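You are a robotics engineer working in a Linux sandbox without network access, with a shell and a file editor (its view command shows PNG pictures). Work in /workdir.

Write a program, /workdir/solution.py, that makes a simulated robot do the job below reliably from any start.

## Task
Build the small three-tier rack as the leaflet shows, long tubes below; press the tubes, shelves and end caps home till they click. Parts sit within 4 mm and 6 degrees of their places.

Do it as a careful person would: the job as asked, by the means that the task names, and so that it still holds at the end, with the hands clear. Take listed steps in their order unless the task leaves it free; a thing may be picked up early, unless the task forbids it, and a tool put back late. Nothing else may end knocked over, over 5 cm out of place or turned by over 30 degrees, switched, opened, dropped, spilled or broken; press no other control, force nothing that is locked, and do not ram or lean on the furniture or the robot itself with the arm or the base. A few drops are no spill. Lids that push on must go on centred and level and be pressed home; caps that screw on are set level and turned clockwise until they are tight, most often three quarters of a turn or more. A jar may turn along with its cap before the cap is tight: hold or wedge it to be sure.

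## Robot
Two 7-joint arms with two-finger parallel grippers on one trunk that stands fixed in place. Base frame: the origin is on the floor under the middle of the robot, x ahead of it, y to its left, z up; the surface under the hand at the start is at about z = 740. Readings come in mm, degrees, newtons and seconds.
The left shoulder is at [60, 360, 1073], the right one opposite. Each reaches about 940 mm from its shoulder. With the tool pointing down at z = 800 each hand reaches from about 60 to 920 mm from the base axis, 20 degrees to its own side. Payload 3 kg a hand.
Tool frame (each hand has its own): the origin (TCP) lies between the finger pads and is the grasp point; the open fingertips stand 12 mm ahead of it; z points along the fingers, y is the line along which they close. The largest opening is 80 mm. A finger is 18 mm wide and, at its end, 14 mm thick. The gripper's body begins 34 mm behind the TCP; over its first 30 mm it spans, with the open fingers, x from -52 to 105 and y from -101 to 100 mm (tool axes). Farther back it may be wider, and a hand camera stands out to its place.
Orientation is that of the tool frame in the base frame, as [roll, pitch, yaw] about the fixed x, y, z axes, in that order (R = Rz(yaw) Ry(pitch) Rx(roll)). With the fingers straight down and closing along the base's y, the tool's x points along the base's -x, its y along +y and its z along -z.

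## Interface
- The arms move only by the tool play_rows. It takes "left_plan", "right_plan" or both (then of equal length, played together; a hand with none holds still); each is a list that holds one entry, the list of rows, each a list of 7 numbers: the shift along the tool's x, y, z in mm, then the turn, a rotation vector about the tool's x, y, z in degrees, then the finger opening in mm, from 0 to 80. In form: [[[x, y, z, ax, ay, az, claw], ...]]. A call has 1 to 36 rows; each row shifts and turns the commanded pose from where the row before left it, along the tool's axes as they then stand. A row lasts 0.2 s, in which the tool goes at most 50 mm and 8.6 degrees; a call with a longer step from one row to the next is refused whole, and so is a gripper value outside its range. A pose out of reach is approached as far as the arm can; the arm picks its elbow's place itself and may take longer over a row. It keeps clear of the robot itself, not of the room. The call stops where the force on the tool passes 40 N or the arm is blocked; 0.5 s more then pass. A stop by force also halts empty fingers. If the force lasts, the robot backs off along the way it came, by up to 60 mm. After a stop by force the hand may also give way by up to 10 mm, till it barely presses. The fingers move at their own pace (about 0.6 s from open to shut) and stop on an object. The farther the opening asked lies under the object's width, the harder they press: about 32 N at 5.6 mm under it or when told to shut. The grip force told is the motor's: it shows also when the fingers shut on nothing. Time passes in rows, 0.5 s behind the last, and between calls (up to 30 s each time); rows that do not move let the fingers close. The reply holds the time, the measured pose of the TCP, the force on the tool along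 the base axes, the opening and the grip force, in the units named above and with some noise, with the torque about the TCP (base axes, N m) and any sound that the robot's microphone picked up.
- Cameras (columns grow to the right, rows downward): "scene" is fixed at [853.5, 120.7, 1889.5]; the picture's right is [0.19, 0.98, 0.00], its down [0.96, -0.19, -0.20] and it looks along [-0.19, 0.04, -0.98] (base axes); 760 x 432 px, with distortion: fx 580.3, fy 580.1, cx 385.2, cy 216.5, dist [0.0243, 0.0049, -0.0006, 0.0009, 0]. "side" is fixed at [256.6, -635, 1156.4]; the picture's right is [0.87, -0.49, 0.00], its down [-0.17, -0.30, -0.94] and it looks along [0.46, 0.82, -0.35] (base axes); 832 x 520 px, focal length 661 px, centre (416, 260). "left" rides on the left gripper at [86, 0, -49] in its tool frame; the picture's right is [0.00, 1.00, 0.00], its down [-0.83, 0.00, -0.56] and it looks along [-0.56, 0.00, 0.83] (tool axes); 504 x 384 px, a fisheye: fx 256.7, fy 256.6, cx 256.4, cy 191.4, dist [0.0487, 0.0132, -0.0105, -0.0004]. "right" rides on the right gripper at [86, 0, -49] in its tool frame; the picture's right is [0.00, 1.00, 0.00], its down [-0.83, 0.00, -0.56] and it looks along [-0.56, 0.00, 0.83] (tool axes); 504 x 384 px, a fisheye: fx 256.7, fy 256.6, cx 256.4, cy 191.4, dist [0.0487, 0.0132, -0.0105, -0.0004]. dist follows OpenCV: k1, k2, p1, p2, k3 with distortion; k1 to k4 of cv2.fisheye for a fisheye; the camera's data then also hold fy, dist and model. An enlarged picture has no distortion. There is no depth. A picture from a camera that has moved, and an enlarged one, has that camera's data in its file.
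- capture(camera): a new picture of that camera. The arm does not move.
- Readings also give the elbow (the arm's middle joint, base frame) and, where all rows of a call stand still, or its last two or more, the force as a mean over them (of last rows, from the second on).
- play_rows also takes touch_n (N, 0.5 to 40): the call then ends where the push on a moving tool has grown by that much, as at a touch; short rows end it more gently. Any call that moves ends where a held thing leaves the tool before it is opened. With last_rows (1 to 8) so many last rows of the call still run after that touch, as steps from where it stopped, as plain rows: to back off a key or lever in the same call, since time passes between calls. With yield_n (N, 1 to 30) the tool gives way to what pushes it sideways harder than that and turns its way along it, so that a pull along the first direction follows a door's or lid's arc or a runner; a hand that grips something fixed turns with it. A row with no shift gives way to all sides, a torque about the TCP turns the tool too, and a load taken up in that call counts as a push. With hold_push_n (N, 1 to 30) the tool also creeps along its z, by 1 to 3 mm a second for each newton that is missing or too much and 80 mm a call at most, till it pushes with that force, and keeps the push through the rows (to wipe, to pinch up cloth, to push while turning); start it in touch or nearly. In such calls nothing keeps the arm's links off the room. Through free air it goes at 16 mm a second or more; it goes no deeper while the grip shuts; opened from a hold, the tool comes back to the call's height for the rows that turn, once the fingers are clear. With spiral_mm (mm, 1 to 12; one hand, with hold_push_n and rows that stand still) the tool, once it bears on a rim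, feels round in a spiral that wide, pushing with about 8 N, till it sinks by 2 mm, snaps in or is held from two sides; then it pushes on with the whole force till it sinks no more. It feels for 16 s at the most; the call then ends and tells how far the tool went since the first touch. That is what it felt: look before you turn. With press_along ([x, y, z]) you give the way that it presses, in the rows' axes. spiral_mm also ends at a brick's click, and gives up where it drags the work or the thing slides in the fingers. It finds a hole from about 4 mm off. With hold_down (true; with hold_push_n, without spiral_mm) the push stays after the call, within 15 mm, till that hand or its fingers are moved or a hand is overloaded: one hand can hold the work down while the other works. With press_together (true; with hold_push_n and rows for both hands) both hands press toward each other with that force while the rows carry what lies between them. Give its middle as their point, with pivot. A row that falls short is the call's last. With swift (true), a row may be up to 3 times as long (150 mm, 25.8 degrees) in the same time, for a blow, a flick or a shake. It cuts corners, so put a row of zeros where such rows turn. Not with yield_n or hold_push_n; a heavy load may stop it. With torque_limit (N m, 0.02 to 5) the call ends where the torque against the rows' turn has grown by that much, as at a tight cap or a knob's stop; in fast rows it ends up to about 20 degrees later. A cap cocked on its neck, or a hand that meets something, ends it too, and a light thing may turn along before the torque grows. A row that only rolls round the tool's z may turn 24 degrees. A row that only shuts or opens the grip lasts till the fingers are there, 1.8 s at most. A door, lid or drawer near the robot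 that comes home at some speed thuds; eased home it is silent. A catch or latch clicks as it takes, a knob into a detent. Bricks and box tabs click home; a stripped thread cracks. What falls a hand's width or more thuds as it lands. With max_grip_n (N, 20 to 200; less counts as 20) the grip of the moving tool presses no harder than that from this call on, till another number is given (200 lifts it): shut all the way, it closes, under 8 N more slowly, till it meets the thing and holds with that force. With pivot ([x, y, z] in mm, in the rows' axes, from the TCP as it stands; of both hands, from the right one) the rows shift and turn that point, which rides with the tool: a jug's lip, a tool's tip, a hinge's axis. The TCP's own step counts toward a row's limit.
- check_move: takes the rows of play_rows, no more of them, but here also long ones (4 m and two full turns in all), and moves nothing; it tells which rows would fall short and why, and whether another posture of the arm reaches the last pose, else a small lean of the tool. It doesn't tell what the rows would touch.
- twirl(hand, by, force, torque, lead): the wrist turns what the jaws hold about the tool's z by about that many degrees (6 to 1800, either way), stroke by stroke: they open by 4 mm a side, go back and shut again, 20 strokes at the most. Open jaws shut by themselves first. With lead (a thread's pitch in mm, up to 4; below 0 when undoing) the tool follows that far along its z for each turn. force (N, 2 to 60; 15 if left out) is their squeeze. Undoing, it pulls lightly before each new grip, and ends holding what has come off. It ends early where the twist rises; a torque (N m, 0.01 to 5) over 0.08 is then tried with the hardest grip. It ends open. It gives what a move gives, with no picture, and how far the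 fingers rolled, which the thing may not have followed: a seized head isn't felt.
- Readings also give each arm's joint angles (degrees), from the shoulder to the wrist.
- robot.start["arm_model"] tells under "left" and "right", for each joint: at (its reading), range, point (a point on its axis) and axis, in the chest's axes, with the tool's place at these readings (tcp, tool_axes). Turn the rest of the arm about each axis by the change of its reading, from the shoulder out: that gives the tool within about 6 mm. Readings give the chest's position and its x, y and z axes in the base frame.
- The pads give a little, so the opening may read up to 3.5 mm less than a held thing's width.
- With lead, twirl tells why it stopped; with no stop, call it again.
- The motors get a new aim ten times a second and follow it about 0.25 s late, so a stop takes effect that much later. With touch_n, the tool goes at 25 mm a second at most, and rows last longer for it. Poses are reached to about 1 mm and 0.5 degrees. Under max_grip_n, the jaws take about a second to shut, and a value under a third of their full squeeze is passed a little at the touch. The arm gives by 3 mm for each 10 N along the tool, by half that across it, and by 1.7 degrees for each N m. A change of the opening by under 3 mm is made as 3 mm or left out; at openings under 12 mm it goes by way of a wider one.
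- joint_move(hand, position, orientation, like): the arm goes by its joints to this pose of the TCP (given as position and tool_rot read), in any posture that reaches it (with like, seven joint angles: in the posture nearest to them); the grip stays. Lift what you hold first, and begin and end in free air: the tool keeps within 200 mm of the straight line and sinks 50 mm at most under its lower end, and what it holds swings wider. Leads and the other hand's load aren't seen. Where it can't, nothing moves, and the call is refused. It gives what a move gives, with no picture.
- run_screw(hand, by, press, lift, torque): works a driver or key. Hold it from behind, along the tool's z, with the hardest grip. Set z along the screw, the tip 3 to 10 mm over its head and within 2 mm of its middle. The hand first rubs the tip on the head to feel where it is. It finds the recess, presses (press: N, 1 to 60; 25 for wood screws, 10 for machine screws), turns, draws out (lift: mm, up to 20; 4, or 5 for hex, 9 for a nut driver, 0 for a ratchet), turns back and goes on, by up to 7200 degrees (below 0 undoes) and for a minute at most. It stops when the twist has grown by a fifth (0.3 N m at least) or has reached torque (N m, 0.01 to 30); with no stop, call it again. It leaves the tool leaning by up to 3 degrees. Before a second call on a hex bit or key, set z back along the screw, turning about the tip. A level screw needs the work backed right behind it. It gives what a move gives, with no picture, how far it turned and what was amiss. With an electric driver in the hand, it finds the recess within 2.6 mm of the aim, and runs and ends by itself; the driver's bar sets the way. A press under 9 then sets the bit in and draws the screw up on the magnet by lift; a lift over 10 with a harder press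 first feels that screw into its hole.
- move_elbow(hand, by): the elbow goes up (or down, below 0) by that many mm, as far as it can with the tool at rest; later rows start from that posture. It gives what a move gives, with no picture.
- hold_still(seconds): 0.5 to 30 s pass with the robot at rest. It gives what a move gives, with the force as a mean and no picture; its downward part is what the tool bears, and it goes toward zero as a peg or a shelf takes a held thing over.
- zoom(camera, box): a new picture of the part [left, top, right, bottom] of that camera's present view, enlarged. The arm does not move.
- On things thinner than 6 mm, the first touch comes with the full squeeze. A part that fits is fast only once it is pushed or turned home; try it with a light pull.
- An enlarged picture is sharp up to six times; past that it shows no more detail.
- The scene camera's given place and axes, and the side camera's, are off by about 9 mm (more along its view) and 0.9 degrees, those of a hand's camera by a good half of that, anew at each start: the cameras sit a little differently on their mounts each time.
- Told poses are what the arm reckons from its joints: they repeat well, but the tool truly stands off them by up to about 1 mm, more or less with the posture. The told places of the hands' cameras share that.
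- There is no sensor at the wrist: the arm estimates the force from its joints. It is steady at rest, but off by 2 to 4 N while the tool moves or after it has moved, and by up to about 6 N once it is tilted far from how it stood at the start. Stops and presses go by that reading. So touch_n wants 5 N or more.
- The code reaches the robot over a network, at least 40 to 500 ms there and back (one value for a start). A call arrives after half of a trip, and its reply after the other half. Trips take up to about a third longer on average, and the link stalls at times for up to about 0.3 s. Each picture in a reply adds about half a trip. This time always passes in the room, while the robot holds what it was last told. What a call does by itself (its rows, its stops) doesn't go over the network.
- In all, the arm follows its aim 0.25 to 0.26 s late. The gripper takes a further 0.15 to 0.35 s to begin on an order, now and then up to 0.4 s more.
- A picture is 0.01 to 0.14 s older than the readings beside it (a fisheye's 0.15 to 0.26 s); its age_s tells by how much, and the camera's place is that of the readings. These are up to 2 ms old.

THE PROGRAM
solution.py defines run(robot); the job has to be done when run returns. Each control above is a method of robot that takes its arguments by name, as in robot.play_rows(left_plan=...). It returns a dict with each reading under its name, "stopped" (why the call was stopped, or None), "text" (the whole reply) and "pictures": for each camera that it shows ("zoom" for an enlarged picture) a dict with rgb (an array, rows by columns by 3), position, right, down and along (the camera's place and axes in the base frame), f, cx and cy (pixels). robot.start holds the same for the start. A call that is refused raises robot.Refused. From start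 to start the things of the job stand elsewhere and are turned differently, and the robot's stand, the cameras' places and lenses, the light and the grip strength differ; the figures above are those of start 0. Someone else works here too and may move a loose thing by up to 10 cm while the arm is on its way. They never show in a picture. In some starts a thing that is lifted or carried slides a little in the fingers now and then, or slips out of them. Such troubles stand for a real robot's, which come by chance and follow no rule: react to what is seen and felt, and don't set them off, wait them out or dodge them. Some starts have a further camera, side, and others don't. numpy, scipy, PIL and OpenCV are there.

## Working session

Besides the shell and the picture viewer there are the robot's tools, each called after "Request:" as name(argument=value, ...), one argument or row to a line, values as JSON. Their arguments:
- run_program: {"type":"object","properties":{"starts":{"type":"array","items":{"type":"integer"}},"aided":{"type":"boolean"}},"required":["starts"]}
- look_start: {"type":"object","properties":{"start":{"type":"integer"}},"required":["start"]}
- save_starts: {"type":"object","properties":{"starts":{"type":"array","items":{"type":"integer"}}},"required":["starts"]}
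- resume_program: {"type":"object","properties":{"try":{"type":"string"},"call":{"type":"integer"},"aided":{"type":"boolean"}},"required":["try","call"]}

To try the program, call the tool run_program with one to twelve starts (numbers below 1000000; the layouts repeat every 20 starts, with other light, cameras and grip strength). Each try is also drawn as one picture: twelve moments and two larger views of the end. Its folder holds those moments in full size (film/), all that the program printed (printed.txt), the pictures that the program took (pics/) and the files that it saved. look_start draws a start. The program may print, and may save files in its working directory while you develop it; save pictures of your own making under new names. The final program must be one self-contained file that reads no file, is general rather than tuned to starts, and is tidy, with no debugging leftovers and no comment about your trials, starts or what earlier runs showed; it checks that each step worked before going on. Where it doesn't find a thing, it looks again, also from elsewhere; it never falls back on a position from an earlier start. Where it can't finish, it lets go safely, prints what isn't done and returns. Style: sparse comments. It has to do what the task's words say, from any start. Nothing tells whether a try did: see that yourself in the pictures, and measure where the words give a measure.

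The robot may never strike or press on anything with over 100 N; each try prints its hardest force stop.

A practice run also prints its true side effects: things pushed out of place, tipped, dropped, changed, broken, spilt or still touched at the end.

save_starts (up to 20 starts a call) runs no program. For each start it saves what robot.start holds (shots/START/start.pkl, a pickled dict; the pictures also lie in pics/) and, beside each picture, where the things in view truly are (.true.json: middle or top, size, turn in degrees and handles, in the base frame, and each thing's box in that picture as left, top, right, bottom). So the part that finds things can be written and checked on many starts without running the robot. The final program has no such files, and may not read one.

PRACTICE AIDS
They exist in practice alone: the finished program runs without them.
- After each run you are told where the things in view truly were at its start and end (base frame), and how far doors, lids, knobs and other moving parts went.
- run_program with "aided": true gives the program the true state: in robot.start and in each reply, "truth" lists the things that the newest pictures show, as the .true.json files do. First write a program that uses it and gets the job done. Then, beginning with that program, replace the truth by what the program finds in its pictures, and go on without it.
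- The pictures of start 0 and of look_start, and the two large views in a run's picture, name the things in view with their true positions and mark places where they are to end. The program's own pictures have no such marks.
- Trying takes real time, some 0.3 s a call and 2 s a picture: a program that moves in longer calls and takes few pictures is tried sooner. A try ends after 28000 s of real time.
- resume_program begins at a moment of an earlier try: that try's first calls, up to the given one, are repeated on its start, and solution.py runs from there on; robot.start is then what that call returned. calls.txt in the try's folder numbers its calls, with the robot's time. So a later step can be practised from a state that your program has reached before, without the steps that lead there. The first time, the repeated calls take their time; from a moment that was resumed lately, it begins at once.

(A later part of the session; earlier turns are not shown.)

```bash
cd /workdir; cat src/a_geom.py src/b_view.py
```

```text
"""Builds the three-tier rack with both arms, guided by the hand cameras.

Lengths are in mm, angles in degrees. Poses are 4x4 matrices; a part's origin is the middle of its foot.
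"""
from dataclasses import dataclass
from itertools import product

import cv2
import numpy as np
from numpy.linalg import inv, norm
from scipy.optimize import least_squares
from scipy.spatial.transform import Rotation


class Trouble(Exception):
    """A step went wrong; it may work after a fresh look."""


# ---------------------------------------------------------------- geometry

def rot(vector):
    return Rotation.from_rotvec(vector, degrees=True).as_matrix()


def rotvec(R):
    return Rotation.from_matrix(R).as_rotvec(degrees=True)


def frame(position=(0, 0, 0), R=np.eye(3)):
    T = np.eye(4)
    T[:3, :3], T[:3, 3] = R, position
    return T


def flat(x, y, z, yaw=0.0):
    c, s = np.cos(np.radians(yaw)), np.sin(np.radians(yaw))
    return np.array([[c, -s, 0, x], [s, c, 0, y], [0, 0, 1, z], [0, 0, 0, 1]])


def raised(T, dz):
    return flat(0, 0, dz) @ T


def twist(six):
    return frame(six[:3], rot(six[3:]))


def untwist(T):
    return np.r_[T[:3, 3], rotvec(T[:3, :3])]


def apply(T, points):
    return np.asarray(points, float) @ T[:3, :3].T + T[:3, 3]


def unit(v):
    return v / np.maximum(norm(v, axis=-1, keepdims=True), 1e-9)


def wrap(angle, period=360):
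    return (angle + period / 2) % period - period / 2


def yaw_of(T):
    return np.degrees(np.arctan2(-T[..., 0, 1], T[..., 1, 1]))


def lean_of(T):
    return np.degrees(np.arccos(np.clip(T[2, 2], -1, 1)))


def down(position, yaw=0.0, tilt=0.0):
    """Tool pose with the fingers down. At yaw 0 the camera is on the robot's side; tilt lowers the camera."""
    c, s = np.cos(np.radians(tilt)), np.sin(np.radians(tilt))
    return flat(*position, yaw) @ frame(R=[[-c, 0, s], [0, 1, 0], [-s, 0, -c]])


class Round:
    """A cylinder or cone along z. Rims 0 and 1 are its foot and its top."""

    def __init__(self, height, radius, top_radius=None, rims=(0, 1), bore=None):
        self.height, self.r0, self.r1 = height, radius, top_radius or radius
        self.rings = [((0, self.r0), (height, self.r1))[k] for k in rims] + ([(height, bore)] if bore else [])

    def edges(self, eye, step):
        points, tangents = [np.zeros((0, 3))], [np.zeros((0, 3))]
        for z, r in self.rings:
            a = np.linspace(0, 2 * np.pi, int(3 * np.pi * r / step) + 6, endpoint=False)
            points.append(np.c_[r * np.cos(a), r * np.sin(a), a * 0 + z])
            tangents.append(np.c_[-np.sin(a), np.cos(a), a * 0])
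        grazing = (self.r0 + (self.r1 - self.r0) * eye[2] / self.height) / max(norm(eye[:2]), 1e-6)
        if abs(grazing) < 1:
            n = int(self.height / step) + 1
            for a in np.arctan2(eye[1], eye[0]) + np.arccos(grazing) * np.array([-1, 1]):
                out = np.array([np.cos(a), np.sin(a), 0])
                side = (self.r1 - self.r0) * out + [0, 0, self.height]
                points.append(self.r0 * out + (np.arange(n)[:, None] + 0.5) / n * side)
                tangents.append(np.tile(unit(side), (n, 1)))
        return np.vstack(points), np.vstack(tangents)

    def hides(self, points, eye, grow):
        ray = eye - points
        dz = np.where(abs(ray[:, 2]) < 1e-9, 1e-9, ray[:, 2])
        a, b = (-grow - points[:, 2]) / dz, (self.height + grow - points[:, 2]) / dz
        lo, hi = np.maximum(np.minimum(a, b), 0), np.minimum(np.maximum(a, b), 1)
        nearest = -(points[:, :2] * ray[:, :2]).sum(1) / np.maximum((ray[:, :2] ** 2).sum(1), 1e-9)
        hit = np.zeros(len(points), bool)
        for t in (lo, hi, np.clip(nearest, lo, hi)):
            q = points + t[:, None] * ray
            hit |= np.hypot(q[:, 0], q[:, 1]) < self.r0 + (self.r1 - self.r0) * q[:, 2] / self.height + grow
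        return hit & (lo < hi)


class Box:
    """A box; only its edges along the given axes are looked for in pictures."""

    def __init__(self, lo, hi, axes=(0, 1, 2)):
        self.lo, self.hi, self.axes = np.minimum(lo, hi) * 1.0, np.maximum(lo, hi) * 1.0, axes

    def corners(self):
        return np.array(list(product(*zip(self.lo, self.hi))))

    def edges(self, eye, step):
        points, tangents = [np.zeros((0, 3))], [np.zeros((0, 3))]
        for k, a, b in product(self.axes, (self.lo, self.hi), (self.lo, self.hi)):
            n = int((self.hi[k] - self.lo[k]) / step / 2) + 1
            line = np.zeros((n, 3))
            line[:, k] = self.lo[k] + (np.arange(n) + 0.5) / n * (self.hi[k] - self.lo[k])
            line[:, k - 1], line[:, k - 2] = a[k - 1], b[k - 2]
            points.append(line)
            tangents.append(np.tile(np.eye(3)[k], (n, 1)))
        return np.vstack(points), np.vstack(tangents)

    def hides(self, points, eye, grow):
        ray = np.where(abs(eye - points) < 1e-9, 1e-9, eye - points)
        a, b = (self.lo - grow - points) / ray, (self.hi + grow - points) / ray
        return np.maximum(np.minimum(a, b).max(1), 0) < np.minimum(np.maximum(a, b).min(1), 1)

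    def distance(self, points):
        beyond = np.maximum(self.lo - points, points - self.hi)
        return norm(np.maximum(beyond, 0), axis=-1) + np.minimum(beyond.max(-1), 0)

    def surface(self, step=14):
        axes = [np.linspace(a, b, int(np.ceil((b - a) / step)) + 1) for a, b in zip(self.lo, self.hi)]
        points = np.array(list(product(*axes)))
        return points[self.distance(points) > -1e-6]


def placed(model, T):
    """A model is a list of (solid, pose)."""
    return [(solid, T @ pose) for solid, pose in model]


def hidden(model, points, eye, grow):
    hit = np.zeros(len(points), bool)
    for solid, pose in model:
        back = inv(pose)
        hit |= solid.hides(apply(back, points), apply(back, eye), grow)
    return hit


# ---------------------------------------------------------------- the parts

HERE = np.eye(4)
TABLE = 740.0
SOCKETS = [(105 * i, 52 * j) for i in (-1, 1) for j in (-1, 1)]
SOCKET_HEIGHT, SOCKET_DEPTH, CLOTH_HEIGHT, CAP_DEPTH = 38, 14, 24, 5
HOLES = [(48 * i - 72, 24 * j) for j in (-1, 1) for i in range(4)]
HOLE_FLOOR = 5


@dataclass(eq=False)
class Kind:
    name: str
    model: list
    size: tuple
    dark: bool = False

    def __post_init__(self):
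        x, y, self.height = self.size
        self.box = Box((-x / 2, -y / 2, 0), (x / 2, y / 2, self.height))
        self.surface = self.box.surface()


def shelf_kind(name):
    along_x = rot([0, 90, 0])
    model = [(Round(SOCKET_HEIGHT, 9, bore=6.5), flat(x, y, 0)) for x, y in SOCKETS]
    model += [(Box((-82.8, -52, CLOTH_HEIGHT - 1), (82.8, 52, CLOTH_HEIGHT), axes=(1,)), HERE)]
    for s in (-1, 1):
        model += [(Box((-4, -52, 7), (4, 52, 31.5), axes=()), flat(105 * s, 0, 0)),
                  (Round(210, 4, rims=()), frame((-105, 52 * s, 19), along_x)),
                  (Round(165.6, 4.8, rims=()), frame((-82.8, 52 * s, 19), along_x))]
    return Kind(name, model, (228, 122, SOCKET_HEIGHT))


def tube_kind(name, length):
    model = [(Round(1, 4, 5, rims=(0,)), HERE), (Round(length - 2, 5, rims=()), flat(0, 0, 1)),
             (Round(1, 5, 4, rims=(1,)), flat(0, 0, length - 1))]
    return Kind(name, model, (10, 10, length))


BLACK, BLUE, RED = (shelf_kind(colour + " shelf") for colour in ("black", "blue", "red"))
LONG, SHORT = tube_kind("long tube", 125), tube_kind("short tube", 90)
PANEL = Kind("side panel", [(Round(52, 9, bore=7), flat(0, 52 * s, 0)) for s in (-1, 1)]
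             + [(Box((-1.5, -44, 0), (1.5, 44, 52), axes=(1,)), HERE)], (18, 122, 52), dark=True)
CAP = Kind("end cap", [(Round(14, 12), HERE), (Round(6, 12, 6.5, rims=(1,)), flat(0, 0, 14))], (24, 24, 20), dark=True)
BLOCK = Kind("tube block", [(Box((-100, -46, 0), (100, 46, 25)), HERE)], (200, 92, 25))
SHELVES, TUBES = (BLACK, BLUE, RED), (LONG, SHORT)


@dataclass(eq=False)
class Part:
    kind: Kind
    T: np.ndarray

    @property
    def xy(self):
        return self.T[:2, 3]

    @property
    def model(self):
        return placed(self.kind.model, self.T)

    @property
    def surface(self):
        return apply(self.T, self.kind.surface)


# ---------------------------------------------------------------- fitting models to pictures

def gripper_boxes(opening):
    half = opening / 2
    boxes = [Box((-36, -102, -125), (36, 102, -34))]
    for s in (-1, 1):
        boxes += [Box((-10, s * half, -12), (10, s * (half + 15), 12)),
                  Box((-12, s * (half + 2), -36), (12, s * (half + 28), -10))]
    return boxes


def camera_pose(picture):
    axes = np.c_[picture["right"], picture["down"], picture["along"]]
    return frame(picture["position"], Rotation.from_matrix(axes).as_matrix())


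def project(picture, camera, points):
    p = (np.asarray(points, float) - camera[:3, 3]) @ camera[:3, :3]
    if picture.get("model") == "fisheye":
        r = np.maximum(np.hypot(p[..., 0], p[..., 1]), 1e-9)
        angle = np.arctan2(r, p[..., 2])
        gain = angle * np.polyval([*picture["dist"][::-1], 1], np.minimum(angle, 1.35) ** 2) / r
    else:
        gain = 1 / np.maximum(p[..., 2], 1e-6)
    return np.stack([picture["cx"] + picture["f"] * p[..., 0] * gain,
                     picture["cy"] + picture.get("fy", picture["f"]) * p[..., 1] * gain], -1)


def remounted(camera, tool, error):
    """The camera pose with its mounting error (shift and turn in the tool's axes) taken in."""
    axes = tool[:3, :3]
    return frame(camera[:3, 3] + axes @ error[:3], rot(axes @ error[3:]) @ camera[:3, :3])


def sample(image, uv):
    uv = uv.astype(np.float32)
    return cv2.remap(image, uv[..., 0], uv[..., 1], cv2.INTER_LINEAR, borderMode=cv2.BORDER_REPLICATE)


class View:
    """A picture from a hand camera. `error` is that hand's own array, so later calibration reaches old views."""

    def __init__(self, picture, tool, opening, error):
        self.picture, self.tool, self.error = picture, tool, error
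        self.told = camera_pose(picture)
        self.image = cv2.GaussianBlur(picture["rgb"].astype(np.float32), (0, 0), 0.9)
        self.gripper = [(box, tool) for box in gripper_boxes(opening)]

    @property
    def camera(self):
        return remounted(self.told, self.tool, self.error)

    @property
    def eye(self):
        return self.camera[:3, 3]

    def project(self, points):
        return project(self.picture, self.camera, points)

    def inside(self, uv):
        return ((uv > 3) & (uv < np.array(self.image.shape[1::-1]) - 4)).all(-1)

    def sees(self, points):
        """Whether the points lie in the picture, away from the gripper."""
        ray = (points - self.eye) @ self.tool[:3, :3]
        return self.inside(self.project(points)) & (-ray[..., 0] < 1.19 * ray[..., 2])

    def outline(self, model, T, blockers=(), silhouette=False):
        """Visible edge points and their tangents, in the model's frame."""
        back, eye = inv(T), self.eye
        points, tangents = [], []
        for solid, pose in model:
            p, t = solid.edges(apply(inv(pose) @ back, eye), 2.0)
            points.append(apply(pose, p))
            tangents.append(t @ pose[:3, :3].T)
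        points, tangents = np.vstack(points), np.vstack(tangents)
        keep = self.inside(self.project(apply(T, points)))
        points, tangents, own_eye = points[keep], tangents[keep], apply(back, eye)
        keep = ~hidden(model, points, own_eye, -0.12)
        keep &= ~hidden([*self.gripper, *blockers], apply(T, points), eye, 1.5)
        if silhouette:
            aside = unit(np.cross(points - own_eye, tangents))
            covered = [hidden(model, own_eye + 3 * (points + s * aside - own_eye), own_eye, 0) for s in (-1, 1)]
            keep &= ~(covered[0] & covered[1])
        return points[keep], tangents[keep]

    def normals(self, points, tangents):
        uv = self.project(points)
        return uv, unit(self.project(points + 0.2 * tangents) - uv)[:, ::-1] * [1, -1]

    def edges_near(self, T, points, tangents, reach):
        """For each model point the likeliest picture edge within `reach` pixels: place, normal and weight."""
        uv, normal = self.normals(apply(T, points), tangents @ T[:3, :3].T)
        offsets = np.arange(-reach - 1, reach + 1.01, 0.5)
        across = uv[:, None] + offsets[:, None] * normal[:, None]
        along = (normal[:, ::-1] * [1, -1])[:, None]
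        profile = sum(sample(self.image, across + k * along) for k in (-1.2, 0, 1.2)) / 3
        slope = norm(profile[:, 2:] - profile[:, :-2], axis=2)
        a, b, c, offsets = slope[:, :-2], slope[:, 1:-1], slope[:, 2:], offsets[2:-2]
        merit = np.where((b >= a) & (b > c), b / (b + 8) * np.exp(-0.5 * (offsets / reach) ** 2), 0)
        best = np.arange(len(uv)), merit.argmax(1)
        a, b, c, found = a[best], b[best], c[best], merit[best] > 0
        offset = found * (offsets[best[1]] + 0.25 * (a - c) / np.minimum(a - 2 * b + c, -1e-6))
        return uv + offset[:, None] * normal, normal, found * b ** 2 / (b ** 2 + 16)


def search(view, model, T, span, step, turns=(0,), lifts=(0,), **outline):
    """Slides and turns the model on the level to where its outline lies best on the picture's edges."""
    points, tangents = view.outline(model, T, **outline)
    if len(points) < 8:
        return T
    some = slice(None, None, len(points) // 300 + 1)
    points, tangents = points[some], tangents[some]
    world = apply(T, points)
    pixels = norm(view.project(world + step * view.told[:3, 0]) - view.project(world), axis=1).mean()
    image = cv2.GaussianBlur(view.image, (0, 0), max(0.4 * pixels, 0.3))
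    gx, gy = cv2.Sobel(image, -1, 1, 0) / 8, cv2.Sobel(image, -1, 0, 1) / 8
    steps = np.arange(-span, span + 0.01, step)
    shifts = np.array(list(product(steps, steps, lifts)))
    best_score, best = -1, T
    for turn in turns:
        turned = T @ flat(0, 0, 0, turn)
        world = apply(turned, points)
        normal = view.normals(world, tangents @ turned[:3, :3].T)[1]
        uv = view.project(world + shifts[:, None])
        slope = norm(sample(gx, uv) * normal[:, :1] + sample(gy, uv) * normal[:, 1:], axis=2) * view.inside(uv)
        score = (slope / (slope + 5)).mean(1)
        if score.max() > best_score:
            best_score, best = score.max(), frame(shifts[score.argmax()]) @ turned
    return best


def fit(views, model, prior, sigma, reaches=(6, 4, 3, 2, 2), start=None, **outline):
    """Refines a pose against picture edges. Returns it with the share of the outline that was matched."""
    x = np.zeros(6) if start is None else untwist(inv(prior) @ start)
    stiffness = np.array(sigma, float) ** -2
    for reach in reaches:
        T, matches = prior @ twist(x), []
        for view in views:
            points, tangents = view.outline(model, T, **outline)
            if len(points) >= 8:
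                matches.append((view.picture, view.camera, points, *view.edges_near(T, points, tangents, reach)))
        if not matches:
            return T, 0.0
        weights = np.concatenate([match[-1] for match in matches])

        def misses(x):
            T = prior @ twist(x)
            return np.concatenate([((project(picture, camera, apply(T, points)) - uv) * normal).sum(1)
                                   for picture, camera, points, uv, normal, _ in matches])

        miss = misses(x)
        J = np.array([(misses(x + 1e-3 * e) - miss) / 1e-3 for e in np.eye(6)]).T
        for _ in range(3):
            w = weights / (1 + (miss / max(reach / 4, 0.4)) ** 2) / 4
            x = x - np.linalg.solve(J.T @ (J * w[:, None]) + np.diag(stiffness), J.T @ (w * miss) + stiffness * x)
            miss = misses(x)
    return prior @ twist(x), float((weights * (abs(miss) < 0.8)).mean())


def level(T):
    return flat(*T[:3, 3], yaw_of(T))


def locate(views, model, T, span, turn=0.0, **outline):
    """Finds an upright thing near T."""
    step = max(span / 6, 1.0)
    turns = np.arange(-turn, turn + 0.01, step) if turn else (0,)
    T = search(views[0], model, T, span, step, turns, **outline)
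    T, quality = fit(views, model, T, (3, 3, 0.3, 0.02, 0.02, 2 if turn else 0.01), **outline)
    return level(T), quality


def solve_mounting(sightings, model, T, error):
    """Fits a camera's mounting error and the pose of the thing that it saw from several sides."""
    spread = np.array([5, 5, 5, 0.5, 0.5, 0.5, 12, 12, 1.5, 0.05, 0.05, 3])

    def misses(x):
        pose = T @ twist(x[6:])
        return np.concatenate(
            [((project(view.picture, remounted(view.told, view.tool, x[:6]), apply(pose, points)) - uv) * normal).sum(1)
             * np.sqrt(weight) for view, points, uv, normal, weight in sightings] + [3 * x / spread])

    x = least_squares(misses, np.r_[error, np.zeros(6)], loss="soft_l1").x
    return x[:6], level(T @ twist(x[6:]))
```

```bash
cd /workdir; cat src/c_map.py src/d_arm.py
```

```text
# ---------------------------------------------------------------- finding things on the table

CELL = 3.0
ORIGIN = np.array([220.0, -520.0])
GRID = ORIGIN + CELL * np.stack(np.mgrid[:290, :460], -1)


def cells(xy):
    index = np.round((np.asarray(xy)[..., :2] - ORIGIN) / CELL).astype(int)
    return np.clip(index[..., 0], 0, GRID.shape[0] - 1), np.clip(index[..., 1], 0, GRID.shape[1] - 1)


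def grid_at(z):
    return np.dstack([GRID, np.full(GRID.shape[:2], z)])


def footprint(part, margin):
    local = apply(inv(part.T), grid_at(0) + [0, 0, part.T[2, 3]])
    return part.kind.box.distance(local) <= margin


def ramp(x, lo, hi):
    return np.clip((x - lo) / (hi - lo), 0, 1)


def disc(radius):
    return cv2.getStructuringElement(cv2.MORPH_ELLIPSE, (2 * int(radius / CELL) + 1,) * 2)


def stencil(shape, yaw):
    """The mean over the cells where shape(x, y) holds, as a filter kernel."""
    x, y = CELL * np.mgrid[-48:49, -48:49]
    c, s = np.cos(np.radians(yaw)), np.sin(np.radians(yaw))
    mask = shape(abs(c * x + s * y), abs(c * y - s * x))
    return (mask / mask.sum()).astype(np.float32)


def match(terms, yaws):
    """Best score and yaw in each cell; a term is (map, shape, weight)."""
    scores = np.array([sum(weight * cv2.filter2D(image, -1, stencil(shape, yaw)) for image, shape, weight in terms)
                       for yaw in yaws])
    return scores.max(0), np.asarray(yaws)[scores.argmax(0)]


def peaks(score, yaw, floor, apart, most):
    score = score.copy()
    for _ in range(most):
        best = np.unravel_index(score.argmax(), score.shape)
        if score[best] < floor:
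            return
        yield flat(*GRID[best], TABLE, yaw[best])
        score[norm(GRID - GRID[best], axis=2) < apart] = -np.inf


class Survey:
    """Colour maps of the table, merged from wide pictures."""

    def __init__(self, views, blockers=()):
        self.views, self.blockers = views, list(blockers)
        self.colours = [None] * len(views)
        for error in {id(view.error) for view in views}:
            own = [i for i, view in enumerate(views) if id(view.error) == error]
            tint = self.table_tint([views[i] for i in own])
            for i in own:
                self.colours[i] = self.classify(views[i], tint)
        self.layers = {}

    @staticmethod
    def tint(image):
        log = np.log(image + 10)
        return log[..., [0, 2]] - log[..., 1:2]

    def table_tint(self, views):
        ground = grid_at(TABLE)[::3, ::3]
        tints = np.vstack([self.tint(sample(view.image, view.project(ground)))[
            view.sees(ground) & (norm(ground - view.eye, axis=2) < 480)] for view in views])
        greenness = -tints.sum(1)
        centre = np.median(tints[greenness > np.percentile(greenness, 50)], axis=0)
        for _ in range(5):
            centre = np.median(tints[norm(tints - centre, axis=1) < 0.08], axis=0)
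        return centre

    def classify(self, view, table_tint):
        tint = self.tint(view.image) - table_tint
        red, blue = tint[..., 0], tint[..., 1]
        light = view.image.mean(2)
        alike = ramp(norm(tint, axis=2), 0.125, 0.08)
        bare = (alike * (light > 0.5 * np.median(light[alike > 0.5]))).astype(np.float32)
        spread = [cv2.GaussianBlur(cv2.resize(image, None, fx=0.25, fy=0.25, interpolation=cv2.INTER_AREA), (0, 0), 7)
                  for image in (bare * light, bare)]
        around = cv2.resize((spread[0] + 1e-3 * np.median(light)) / (spread[1] + 1e-3), light.shape[::-1])
        dark = ramp(light / around, 0.65, 0.45) * ramp(norm(tint, axis=2), 0.5, 0.35)
        table = alike * (1 - dark)
        layers = dict(table=table, other=1 - table, dark=dark, green=-(red + blue) / 2, red=ramp(red, 0.5, 0.65),
                      blue=ramp(blue, 0.3, 0.42), wood=ramp(red, 0.12, 0.2) * ramp(blue, -0.06, -0.13))
        return {name: layer.astype(np.float32) for name, layer in layers.items()}

    def layer(self, colour, height):
        """How much of that colour the pictures show at that height over the table; near pictures count more."""
        if height not in self.layers:
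            points = grid_at(TABLE + height)
            self.layers[height] = []
            for view in self.views:
                seen = view.sees(points)
                seen[seen] = ~hidden(self.blockers, points[seen], view.eye, 6)
                self.layers[height].append((view.project(points), seen * (400 / norm(points - view.eye, axis=2)) ** 6))
        total = sum(sample(colours[colour], uv) * weight for colours, (uv, weight) in zip(self.colours, self.layers[height]))
        weight = sum(weight for _, weight in self.layers[height])
        return np.where(weight > 1e-4, total / (weight + 1e-9), -1 if colour == "green" else 0).astype(np.float32)

    def nearest(self, T, count):
        def rank(view):
            points = T[:3, 3] + [[50, 0, 10], [0, 0, 10], [-50, 0, 10]]
            seen = view.sees(points) & ~hidden(self.blockers, points, view.eye, 6)
            return norm(view.eye - T[:3, 3]) + 300 * (~seen).sum()
        return sorted(self.views, key=rank)[:count]

    def find_large(self, kind, taken):
        """Pose of a shelf or the block, or None."""
        other = self.layer("other", CLOTH_HEIGHT)
        if kind is BLACK:
            colour = other - sum(self.layer(name, CLOTH_HEIGHT) for name in ("red", "blue", "wood"))
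        else:
            colour = self.layer({RED: "red", BLUE: "blue", BLOCK: "wood"}[kind], CLOTH_HEIGHT)
        a, b = (98, 44) if kind is BLOCK else (81, 54)
        long, wide = kind.size[0] / 2, kind.size[1] / 2
        terms = [(colour, lambda x, y: (x < a) & (y < b), 1.0),
                 (other, lambda x, y: (x < long + 22) & (y < wide + 22) & ((x > long + 4) | (y > wide + 4)), -0.7)]
        if kind is BLACK:
            terms += [(other, lambda x, y: (abs(x - 100) < 9) & (y < 58), 0.3)]
        else:
            terms += [(colour, lambda x, y: (x < a + 16) & (y < b + 16) & ((x > a + 4) | (y > b + 4)), -0.5)]
        score, yaw = match(terms, np.arange(0, 180, 5))
        score[taken] = -1
        found = [locate(self.nearest(T, 1), kind.model, T, 15, 7.5, blockers=self.blockers)
                 for T in peaks(score, yaw, 0.3, 60, 3)]
        T, quality = max(found, key=lambda f: f[1], default=(None, 0))
        log('large', kind.name, score.max(), [f[1] for f in found])
        return T if quality > 0.3 else None

    def find_tubes(self, block):
        """The tubes that stand in the block; each row holds one length."""
        views, rows = self.nearest(block.T, 3), []
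        blockers = block.model + self.blockers
        for kind, holes in product(TUBES, (HOLES[:4], HOLES[4:])):
            tubes = [Part(kind, block.T @ flat(x, y, HOLE_FLOOR)) for x, y in holes]
            rows.append([(fit(views, kind.model, tube.T, [1, 1] + [0.01] * 4, (3, 2), blockers=blockers)[1], tube)
                         for tube in tubes])
        log('tubes', np.array([[q for q, _ in row] for row in rows]).ravel())
        return max(rows[0] + rows[3], rows[1] + rows[2], key=lambda found: sum(quality for quality, _ in found))

    def table_top(self, parts):
        """The cells that are bare table or lie under or between the parts."""
        top = self.layer("table", 0) > 0.5
        rows = top.mean(1) > 0.3 * top.mean(1).max()
        green = cv2.GaussianBlur(self.layer("green", 0), (0, 0), 1)
        top &= np.percentile(green[rows], 80, axis=0) > -0.045
        for part in parts:
            top |= footprint(part, 6)
        top = cv2.morphologyEx(top.astype(np.uint8), cv2.MORPH_OPEN, disc(7))
        _, labels, stats, _ = cv2.connectedComponentsWithStats(top)
        top = (labels == 1 + stats[1:, cv2.CC_STAT_AREA].argmax()).astype(np.uint8)
        top = cv2.morphologyEx(np.pad(top, 40), cv2.MORPH_CLOSE, disc(75))[40:-40, 40:-40]
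        return top > 0

    def find_small(self, allowed, blockers, panels, caps):
        """The upright panels and caps in the allowed cells."""
        blockers = blockers + self.blockers
        low, middle, high = (self.layer("dark", height) for height in (9, 26, 44))
        upright = np.minimum(np.minimum(low, middle), high)
        score, yaw = match([(upright, lambda x, y: np.hypot(x, y - 52) < 7, 0.6),
                            (upright, lambda x, y: (x < 2.5) & (y < 42), 0.4),
                            (upright, lambda x, y: (abs(x - 15) < 4) & (y < 40), -0.3)], np.arange(0, 180, 4))
        found = []
        for T in peaks(np.where(allowed, score, 0), yaw, 0.4, 18, 3 * panels):
            T, quality = locate(self.nearest(T, 2), PANEL.model, T, 4, 3, blockers=blockers, silhouette=True)
            log('panel', T[:2, 3], yaw_of(T), score[cells(T[:3, 3])], quality)
            found.append((quality + score[cells(T[:3, 3])], quality, Part(PANEL, T)))
        parts = self.best_apart(found, panels, 0.3)
        for part in parts:
            allowed = allowed & ~footprint(part, 9)
        blockers = blockers + [solid for part in parts for solid in part.model]
        score, yaw = match([(low, lambda x, y: np.hypot(x, y) < 10, 1.0),
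                            (low, lambda x, y: abs(np.hypot(x, y) - 23) < 3, -1.0)], [0])
        found = []
        for T in peaks(np.where(allowed, score, 0), yaw, 0.3, 20, 3 * caps):
            T, quality = locate(self.nearest(T, 2), CAP.model, T, 4, blockers=blockers, silhouette=True)
            log('cap', T[:2, 3], score[cells(T[:3, 3])], quality)
            found.append((quality + score[cells(T[:3, 3])], quality, Part(CAP, T)))
        return parts + self.best_apart(found, caps, 0.3)

    @staticmethod
    def best_apart(found, count, floor):
        parts = []
        for _, quality, part in sorted(found, key=lambda f: -f[0]):
            clash = any(other.kind.box.distance(apply(inv(other.T), part.surface)).min() < -2 for other in parts)
            if quality > floor and not clash and len(parts) < count:
                parts.append(part)
        return parts


# ---------------------------------------------------------------- the arms

UPPER_ARM, FOREARM, HAND_LENGTH, WRIST_OFFSET = 326.6, 392.8, 207.0, 88.0
UP = np.array([0.0, 0.0, 1.0])
HAND_EXTRAS = [Box((-54, -35, -125), (-30, 35, -42)), Box((30, -9, -115), (80, 9, -55)),
               Box((66, -16, -76), (107, 16, -34)), Box((-62, -62, -300), (62, 62, -115))]


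def pitch(vector, outward):
    return np.degrees(np.arctan2((vector * outward).sum(-1), -vector[..., 2]))


class Arm:
    def __init__(self, robot, side):
        self.robot, self.side, self.sign = robot, side, 1 if side == "left" else -1
        self.reading = robot.start
        self.shoulder = np.add(robot.start["chest position"], robot.start["arm_model"][side]["point"][1])
        self.lens = robot.start["pictures"][side]
        self.mount = inv(self.pose) @ camera_pose(self.lens)
        self.error = np.zeros(6)
        self.opening = self.read("grip_width")
        self.load = None
        self.parked = False

    def read(self, name):
        return self.reading[f"{self.side}_{name}"]

    @property
    def pose(self):
        return frame(self.read("position"), Rotation.from_euler("xyz", self.read("tool_rot"), degrees=True).as_matrix())

    def heading(self, position):
        offset = position[..., :2] - self.shoulder[:2]
        return np.degrees(np.arctan2(offset[..., 1], offset[..., 0]))

    def roll(self, poses):
        """About the angle of the last joint."""
        return wrap(self.sign * (yaw_of(poses) - self.heading(poses[..., :3, 3])) + 45) - 45

    def posture(self, poses):
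        """Wrist, elbow and a measure of awkwardness (infinite out of reach) for tool poses, with the elbow up."""
        axis = poses[:, :3, 2]
        flange = poses[:, :3, 3] - HAND_LENGTH * axis
        outward = unit((flange - self.shoulder) * [1, 1, 0])
        wrist = flange - WRIST_OFFSET * unit(outward - (outward * axis).sum(1)[:, None] * axis)
        span = norm(wrist - self.shoulder, axis=1)
        along = (wrist - self.shoulder) / span[:, None]
        foot = (UPPER_ARM ** 2 - FOREARM ** 2 + span ** 2) / (2 * span)
        rise = np.sqrt(np.maximum(UPPER_ARM ** 2 - foot ** 2, 0))
        elbow = self.shoulder + foot[:, None] * along + rise[:, None] * unit(UP - along[:, 2:] * along)
        bend = pitch(wrist - elbow, outward) - 12 - pitch(axis, outward)
        sideways = np.degrees(np.arcsin(abs((axis * np.cross(UP, outward)).sum(1))))
        skew = sideways / np.maximum(abs(bend), 8)
        roll = self.roll(poses)
        cost = 4 * ramp(span, 660, 705) ** 2 + 2 * ramp(span, 300, 250) + 3 * skew + (roll / 110) ** 2 + sideways / 20
        reached = (span < 705) & (span > 250) & (bend > -25) & (skew < 0.9) & (roll > -185) & (roll < 98)
        return wrist, elbow, np.where(reached, cost, np.inf)

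    def balls(self, poses):
        """Centres of balls that cover the wrist and the forearm."""
        wrist, elbow, _ = self.posture(poses)
        return np.stack([wrist + t * (elbow - wrist) for t in np.linspace(0, 1, 6)], 1)

    def line(self, start, goal, step=40.0):
        turn = (self.sign * (self.roll(goal) - self.roll(start))
                + self.heading(goal[:3, 3]) - self.heading(start[:3, 3]))
        rest = rotvec(start[:3, :3].T @ rot([0, 0, -turn]) @ goal[:3, :3])
        shift = goal[:3, 3] - start[:3, 3]
        count = int(max(1, np.ceil(norm(shift) / step), np.ceil((abs(turn) + norm(rest)) / 8.2)))
        return [frame(start[:3, 3] + t * shift, rot([0, 0, t * turn]) @ start[:3, :3] @ rot(t * rest))
                for t in np.arange(1, count + 1) / count]

    def play(self, poses, **options):
        """Plays the poses. Returns whether a touch ended the move; any other stop is trouble."""
        self.parked = False
        for first in range(0, len(poses), 36):
            batch = poses[first:first + 36]
            rows = [[*map(float, untwist(inv(a) @ b)), float(self.opening)]
                    for a, b in zip([poses[first - 1] if first else self.pose] + batch, batch)]
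            self.reading = self.robot.play_rows(**{self.side + "_plan": [rows]}, **options)
            trace(self, batch[-1], options)  # dev
            if self.load and not self.holds(self.load.kind):
                name, self.load = self.load.kind.name, None
                raise Trouble(f"the {name} left the fingers")
            if self.reading["stopped"]:
                if "touch_n" in options:
                    return True
                raise Trouble(f"the {self.side} arm was stopped: {self.reading['stopped']}")
        if norm(self.pose[:3, 3] - poses[-1][:3, 3]) > 12 and "touch_n" not in options:
            raise Trouble(f"the {self.side} arm fell short")
        return False

    def follow(self, waypoints, step=40.0, rest=0, **options):
        poses = [self.pose]
        for goal in waypoints:
            poses += self.line(poses[-1], goal, step)
        return self.play(poses[1:] + poses[-1:] * rest, **options)

    def lift(self, height, step=30.0):
        self.follow([raised(self.pose, height)], step)

    def lower(self, start, goal, step=4.0, touch=7.0):
        """Feels its way from start down to goal. Returns by how much it stays above the goal."""
        self.follow([start, goal], step, touch_n=touch)
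        return self.pose[2, 3] - goal[2, 3]

    def set_opening(self, opening):
        self.opening = opening
        self.play([self.pose])

    def release(self):
        kind, self.load = self.load.kind, None
        self.set_opening(GRIPS[kind].opening)

    def holds(self, kind):
        low, high = GRIPS[kind].widths
        return low < self.read("grip_width") < high

    def heard_snap(self):
        return "snap" in str(self.reading.get("heard", ""))

    def look(self, points=None):
        """A wide picture, or an enlarged one that takes in the points."""
        if points is None:
            picture = self.robot.capture(camera=self.side)["pictures"][self.side]
        else:
            uv = project(self.lens, self.pose @ self.mount, points)
            size = np.array(self.lens["rgb"].shape[1::-1])
            low, high = np.clip(uv.min(0) - 10, 0, size - 60), np.clip(uv.max(0) + 10, 60, size)
            picture = self.robot.zoom(camera=self.side, box=[float(v) for v in (*low, *high)])["pictures"]["zoom"]
        return View(picture, self.pose, self.read("grip_width"), self.error)
```

```bash
cd /workdir; cat src/e_plan.py src/z_dev.py
```

```text
# ---------------------------------------------------------------- planning

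@dataclass
class Grip:
    height: float
    opening: float
    widths: tuple
    hover: float


GRIPS = {PANEL: Grip(46, 30, (1.2, 4.5), 70), CAP: Grip(15, 42, (20, 25), 55),
         **{kind: Grip(24, 13, (5.5, 9.5), 65) for kind in SHELVES},
         **{kind: Grip(kind.height - 15, 30, (7, 11), 45) for kind in TUBES}}


@dataclass
class Rack:
    """The topmost shelf of the rack, with the parts on it in that shelf's frame."""
    deck: Part
    fittings: list

    def solids(self, *kinds):
        return [solid for part in self.fittings if part.kind in kinds for solid in part.model]

    @property
    def model(self):
        return self.deck.kind.model + self.solids(LONG, SHORT)

    @property
    def clutter(self):
        return placed(self.solids(PANEL, CAP), self.deck.T)

    @property
    def surface(self):
        column = Box((-114, -61, TABLE - self.deck.T[2, 3]), (114, 61, SOCKET_HEIGHT))
        return apply(self.deck.T, np.vstack([column.surface()] + [part.surface for part in self.fittings]))

    def seats(self, kind):
        """Where parts of that kind are still missing, in the deck's frame."""
        if kind in TUBES:
            seats = [flat(x, y, SOCKET_HEIGHT - SOCKET_DEPTH) for x, y in SOCKETS]
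        elif kind is PANEL:
            seats = [flat(x, 0, SOCKET_HEIGHT) for x in (-105, 105)]
        elif kind is CAP:
            seats = [flat(x, y, SOCKET_HEIGHT - CAP_DEPTH) for x, y in SOCKETS]
        else:
            seats = [flat(0, 0, self.post_top - SOCKET_DEPTH)]
        return [seat for seat in seats if not any(norm(seat[:3, 3] - part.T[:3, 3]) < 1 for part in self.fittings)]

    @property
    def post_top(self):
        return max(part.T[2, 3] + part.kind.height for part in self.fittings)

    def add(self, kind, seat):
        if kind in SHELVES:
            self.deck, self.fittings = Part(kind, self.deck.T @ seat), []
        else:
            self.fittings = self.fittings + [Part(kind, seat)]

    def grown(self, *kinds):
        """This rack as it will be once all parts of these kinds are on."""
        rack = Rack(self.deck, self.fittings)
        for kind in kinds:
            for seat in rack.seats(kind):
                rack.add(kind, seat)
        return rack


def distance_map(free):
    """Distance to the nearest cell that isn't free; negative inside such cells."""
    inside, outside = (cv2.distanceTransform(mask.astype(np.uint8), cv2.DIST_L2, 5) for mask in (free, ~free))
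    return CELL * (inside - outside)


class Room:
    """The table top, and what may stand up beside it (a wall) and on its far side (the leaflet, leaning back)."""

    def __init__(self, top, swept):
        self.top = top
        self.edge_distance = distance_map(top)
        spanned = GRID[0, top.any(0), 1]
        self.sides = min(spanned.min(), swept[0]), max(spanned.max(), swept[1])
        behind = np.cumsum(top[::-1], axis=0)[::-1] == 0
        self.far_distance = distance_map(~(behind & top.any(0)))

    def clearance(self, points):
        y = points[..., 1]
        leant = points[..., :2] - 0.3 * (points[..., 2:] - TABLE) * [1, 0]
        return np.minimum(np.minimum(y - self.sides[0], self.sides[1] - y), self.far_distance[cells(leant)])


def alike(kind, T):
    """The poses in which a part of that kind looks the same."""
    return [T @ flat(0, 0, 0, turn) for turn in range(0, 360, 10 if kind in (LONG, SHORT, CAP) else 180)]


def grasps(part, tilts):
    """Tool poses for taking the part."""
    height = GRIPS[part.kind].height
    spot = (105, 0, height) if part.kind in SHELVES else (0, 0, height)
    yaws = (-90, 90) if part.kind in SHELVES else (90,)
    return np.array([T @ down(spot, yaw, tilt) for T in alike(part.kind, part.T) for yaw in yaws for tilt in tilts])


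@dataclass
class Plan:
    cost: float
    arm: Arm = None
    part: Part = None
    grasp: np.ndarray = None


@dataclass
class World:
    room: Room
    parts: list
    rack: Rack = None

    def of(self, *kinds):
        return [part for part in self.parts if part.kind in kinds]

    def without(self, *parts):
        return World(self.room, [part for part in self.parts if part not in parts], self.rack)

    def with_rack(self, rack):
        return World(self.room, self.parts, rack)

    def clearances(self, arm, poses, opening, load=None):
        """For each tool pose the gap to the things on the table, and the gap to the room."""
        things = np.vstack([thing.surface for thing in self.parts + [self.rack] if thing] + [[0, 0, 0]])
        solids = [(box, HERE) for box in gripper_boxes(opening) + HAND_EXTRAS]
        solids += [(load.kind.box, load.T)] if load else []
        corners = np.vstack([apply(pose, box.corners()) for box, pose in solids])
        backs = [inv(pose) for _, pose in solids]
        gaps, walls = [], []
        for T, balls in zip(poses, arm.balls(poses)):
            near = things[norm(things[:, :2] - T[:2, 3], axis=1) < 330]
            local = apply(inv(T), near)
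            gap = min(box.distance(apply(back, local)).min(initial=99) for (box, _), back in zip(solids, backs))
            gaps.append(min(gap, norm(near - balls[:3, None], axis=2).min(initial=999) - 72))
            walls.append(min(self.room.clearance(apply(T, corners)).min(), self.room.clearance(balls[:2]).min() - 60))
        return np.array(gaps), np.array(walls)

    def costs(self, arm, poses, opening, hover=0.0):
        """How poor each pose is for reach and room; infinite where it can't be taken."""
        poses = np.array(poses)
        cost = np.maximum(arm.posture(poses)[2], arm.posture(flat(0, 0, hover) @ poses)[2])
        cost += np.where(arm.sign * poses[:, 1, 3] < -240, np.inf, ramp(arm.sign * poses[:, 1, 3], 0, -240))
        able = np.isfinite(cost)
        if able.any():
            gaps, walls = self.clearances(arm, poses[able], opening)
            cost[able] += np.where((gaps < 2) | (walls < -10), np.inf, 6 * ramp(gaps, 16, 2) ** 2 + 8 * ramp(walls, 45, -10) ** 2)
        return cost

    def best_goal(self, arm, kind, held, goals):
        """Cost and pose of the best of the goals for a part that lies at `held` in the tool's frame."""
        goals = np.array([T for goal in goals for T in alike(kind, goal)])
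        cost = self.costs(arm, goals @ inv(held), GRIPS[kind].opening, hover=45)
        return cost.min(), goals[cost.argmin()]

    def plan(self, arms, part, goals, tilts=None):
        """The best hand and grasp for bringing the part to one of the goals."""
        if tilts is None:
            tilts = {PANEL: (0,), CAP: (0,)}.get(part.kind, (0, 8, -8, 15, -15, 20, -20, 25, -25, 30))
        others, grip, best = self.without(part), GRIPS[part.kind], Plan(np.inf)
        for arm, tilt in product(arms, tilts):
            extra = abs(tilt) / (10 if part.kind in TUBES else 4)
            if extra >= best.cost:
                continue
            options = grasps(part, [tilt])
            costs = others.costs(arm, options, grip.opening, grip.hover) + extra
            for k in np.argsort(costs)[:1 if part.kind in (LONG, SHORT, CAP) else 4]:
                if costs[k] < best.cost:
                    cost = costs[k] + others.best_goal(arm, part.kind, inv(options[k]) @ part.T, goals)[0]
                    if cost < best.cost:
                        best = Plan(cost, arm, part, options[k])
        return best

    def route(self, arm, goal):
        """Waypoints that go up, across clear of everything, and down to the goal."""
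        start = arm.pose
        hub = np.array([540, 170 * arm.sign, max(start[2, 3], goal[2, 3])])
        ways = [[goal], [frame(goal[:3, 3], start[:3, :3]), goal], [frame(start[:3, 3], goal[:3, :3]), goal],
                [frame(hub, start[:3, :3]), frame(hub, goal[:3, :3]), goal]]
        best_cost, best = np.inf, None
        for detour, way in enumerate(ways):
            if detour >= best_cost:
                break
            poses = [start]
            for T in way:
                poses += arm.line(poses[-1], T)
            poses = self.over_things(arm, np.array(poses))
            walls = self.clearances(arm, poses, arm.read("grip_width"), arm.load)[1]
            tighter = max(0, min(walls[0], walls[-1], 40) - walls.min())
            cost = detour + tighter / 3 + 30 * np.isinf(arm.posture(poses)[2][1:]).sum()
            if cost < best_cost:
                best_cost, best = cost, list(poses)
        if best_cost > 100:
            raise Trouble(f"no way for the {arm.side} arm")
        return best + [goal]

    def over_things(self, arm, poses):
        """Raises a path until the hand and its load pass over everything, in one arch."""
        lowest = arm.load.surface if arm.load else [[0, 0, 12]]
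        hanging = poses[0, 2, 3] - apply(poses[0], lowest)[:, 2].min()
        poses[:, 2, 3] = np.maximum(poses[:, 2, 3], TABLE + 62 + hanging)
        low = np.arange(len(poses))
        for _ in range(30):
            low = low[self.clearances(arm, poses[low], max(arm.opening, arm.read("grip_width")), arm.load)[0] < 24]
            if not len(low):
                break
            poses[low, 2, 3] += 14
        z = np.pad(poses[:, 2, 3], 1, "edge")
        z = np.max([z[:-2], z[1:-1], z[2:]], axis=0)
        poses[:, 2, 3] = np.minimum(np.maximum.accumulate(z), np.maximum.accumulate(z[::-1])[::-1])
        return poses

    def spots(self, kind, keep_off, step):
        """Level poses all over the table, with their distance from the table's edge and from the given things."""
        turns = (0,) if kind is CAP else range(0, 180, 15)
        poses = np.array([flat(x, y, TABLE, turn) for x in range(340, 820, step) for y in range(-360, 600, step)
                          if self.room.top[cells((x, y))] for turn in turns])
        sole = kind.surface[kind.surface[:, 2] == 0]
        covered = cells(np.einsum("nij,kj->nki", poses[:, :3, :3], sole) + poses[:, None, :3, 3])
        gaps = [distance_map(~np.any([footprint(part, 0) for part in group] + [self.room.top & False], axis=0))
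                for group in keep_off]
        return poses, [field[covered].min(1) for field in [self.room.edge_distance, self.room.far_distance] + gaps]


import pickle, time, sys, os
np.set_printoptions(precision=2, suppress=True, linewidth=200)
LOG = open('log.txt', 'w')
T0, COUNT, CLOCK, TRUTH = time.time(), [0], [0], {}
def log(*a): print(f'[{CLOCK[0]:.0f}|{time.time()-T0:.0f}]', *[x if isinstance(x, (str, bool)) else np.round(x, 2) for x in a], flush=True, file=LOG)
def trace(arm, goal, options):
    r = arm.reading; CLOCK[0] = r['time_s']; e = untwist(inv(goal) @ arm.pose)
    extra = {k: v for k, v in r.items() if not k.startswith(('left', 'right', 'chest')) and k not in ('text', 'pictures', 'time_s', 'stopped', 'truth')}
    q = arm.read('joint angles')
    if extra or r['stopped'] or norm(e[:3]) > 2.5 or norm(e[3:]) > 1 or abs(q[4]) > 45:
        log('   ..', arm.side, arm.pose[:3, 3], e, arm.read('force'), arm.read('grip_width'), (r['stopped'] or '')[:90], str(extra or '')[:200], str(q) if abs(q[4]) > 45 else '')
def show(view, tag, quality, *items):
    COUNT[0] += 1; im = np.ascontiguousarray(view.picture['rgb'][:, :, ::-1])
    for model, T in items:
        P, _ = view.outline(model, T)
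        for u in view.project(apply(T, P)): cv2.circle(im, (int(u[0] * 16), int(u[1] * 16)), 12, (0, 255, 255), -1, cv2.LINE_AA, 4)
    cv2.putText(im, f'{quality:.2f}', (4, im.shape[0] - 8), 0, .6, (255, 0, 255), 2)
    cv2.imwrite(f'o{COUNT[0]:03d}_{tag}.jpg', im); log('   pic', f'o{COUNT[0]:03d}_{tag}')
    if SAVE: pickle.dump((view.picture, view.tool, view.error.copy(), view.gripper[1][0].lo[1], [T for _, T in items]), open(f'o{COUNT[0]:03d}_{tag}.pkl', 'wb'))
def show_world(job, S):
    w = job.world; COUNT[0] += 1
    im = np.dstack([S.layer('dark', 26), S.layer('table', 0) * .4 + w.room.top * .3, S.layer('wood', 24) * .5 + S.layer('red', 24)]) * 255; im = np.ascontiguousarray(im.clip(0, 255).astype(np.uint8))
    for p in w.parts + ([w.rack.deck] if w.rack else []):
        c = (apply(p.T, p.kind.box.corners()[[0, 2, 6, 4]])[:, :2] - ORIGIN) / CELL; cv2.polylines(im, [np.int32(c[:, ::-1].round())], True, (255, 255, 255), 1)
    cv2.imwrite(f'o{COUNT[0]:03d}_map.png', im[::-1, ::-1])
    log('WORLD', f'o{COUNT[0]:03d}', str([(p.kind.name[:5], *np.round(p.xy).astype(int).tolist()) for p in w.parts]))
def keep_views(job, views):
    pickle.dump(([(v.picture, v.tool, 0 if v.error is job.arms[0].error else 1) for v in views], [a.error for a in job.arms], TRUTH), open(f'survey{COUNT[0]:03d}.pkl', 'wb'))
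def checkpoint(job, views):
    if STOP == 'survey': raise Trouble('checkpoint')
_look = Arm.look
class Spy:
    def __init__(s, r): s.r = r
    def __getattr__(s, k):
        f = getattr(s.r, k)
        if not callable(f) or k == 'Refused': return f
        def g(**a):
            r = f(**a)
            if k in ('capture', 'zoom'):
                for t in r.get('truth') or []: TRUTH[(t['name'], tuple(t['centre']))] = t
                LAST[:] = r.get('truth') or []
            return r
        return g
LAST = []
_run = run
def run(robot):
    try: _run(Spy(robot))
    except Exception:
        import traceback; traceback.print_exc(file=LOG); LOG.flush(); print('CRASH', traceback.format_exc().splitlines()[-1])
```

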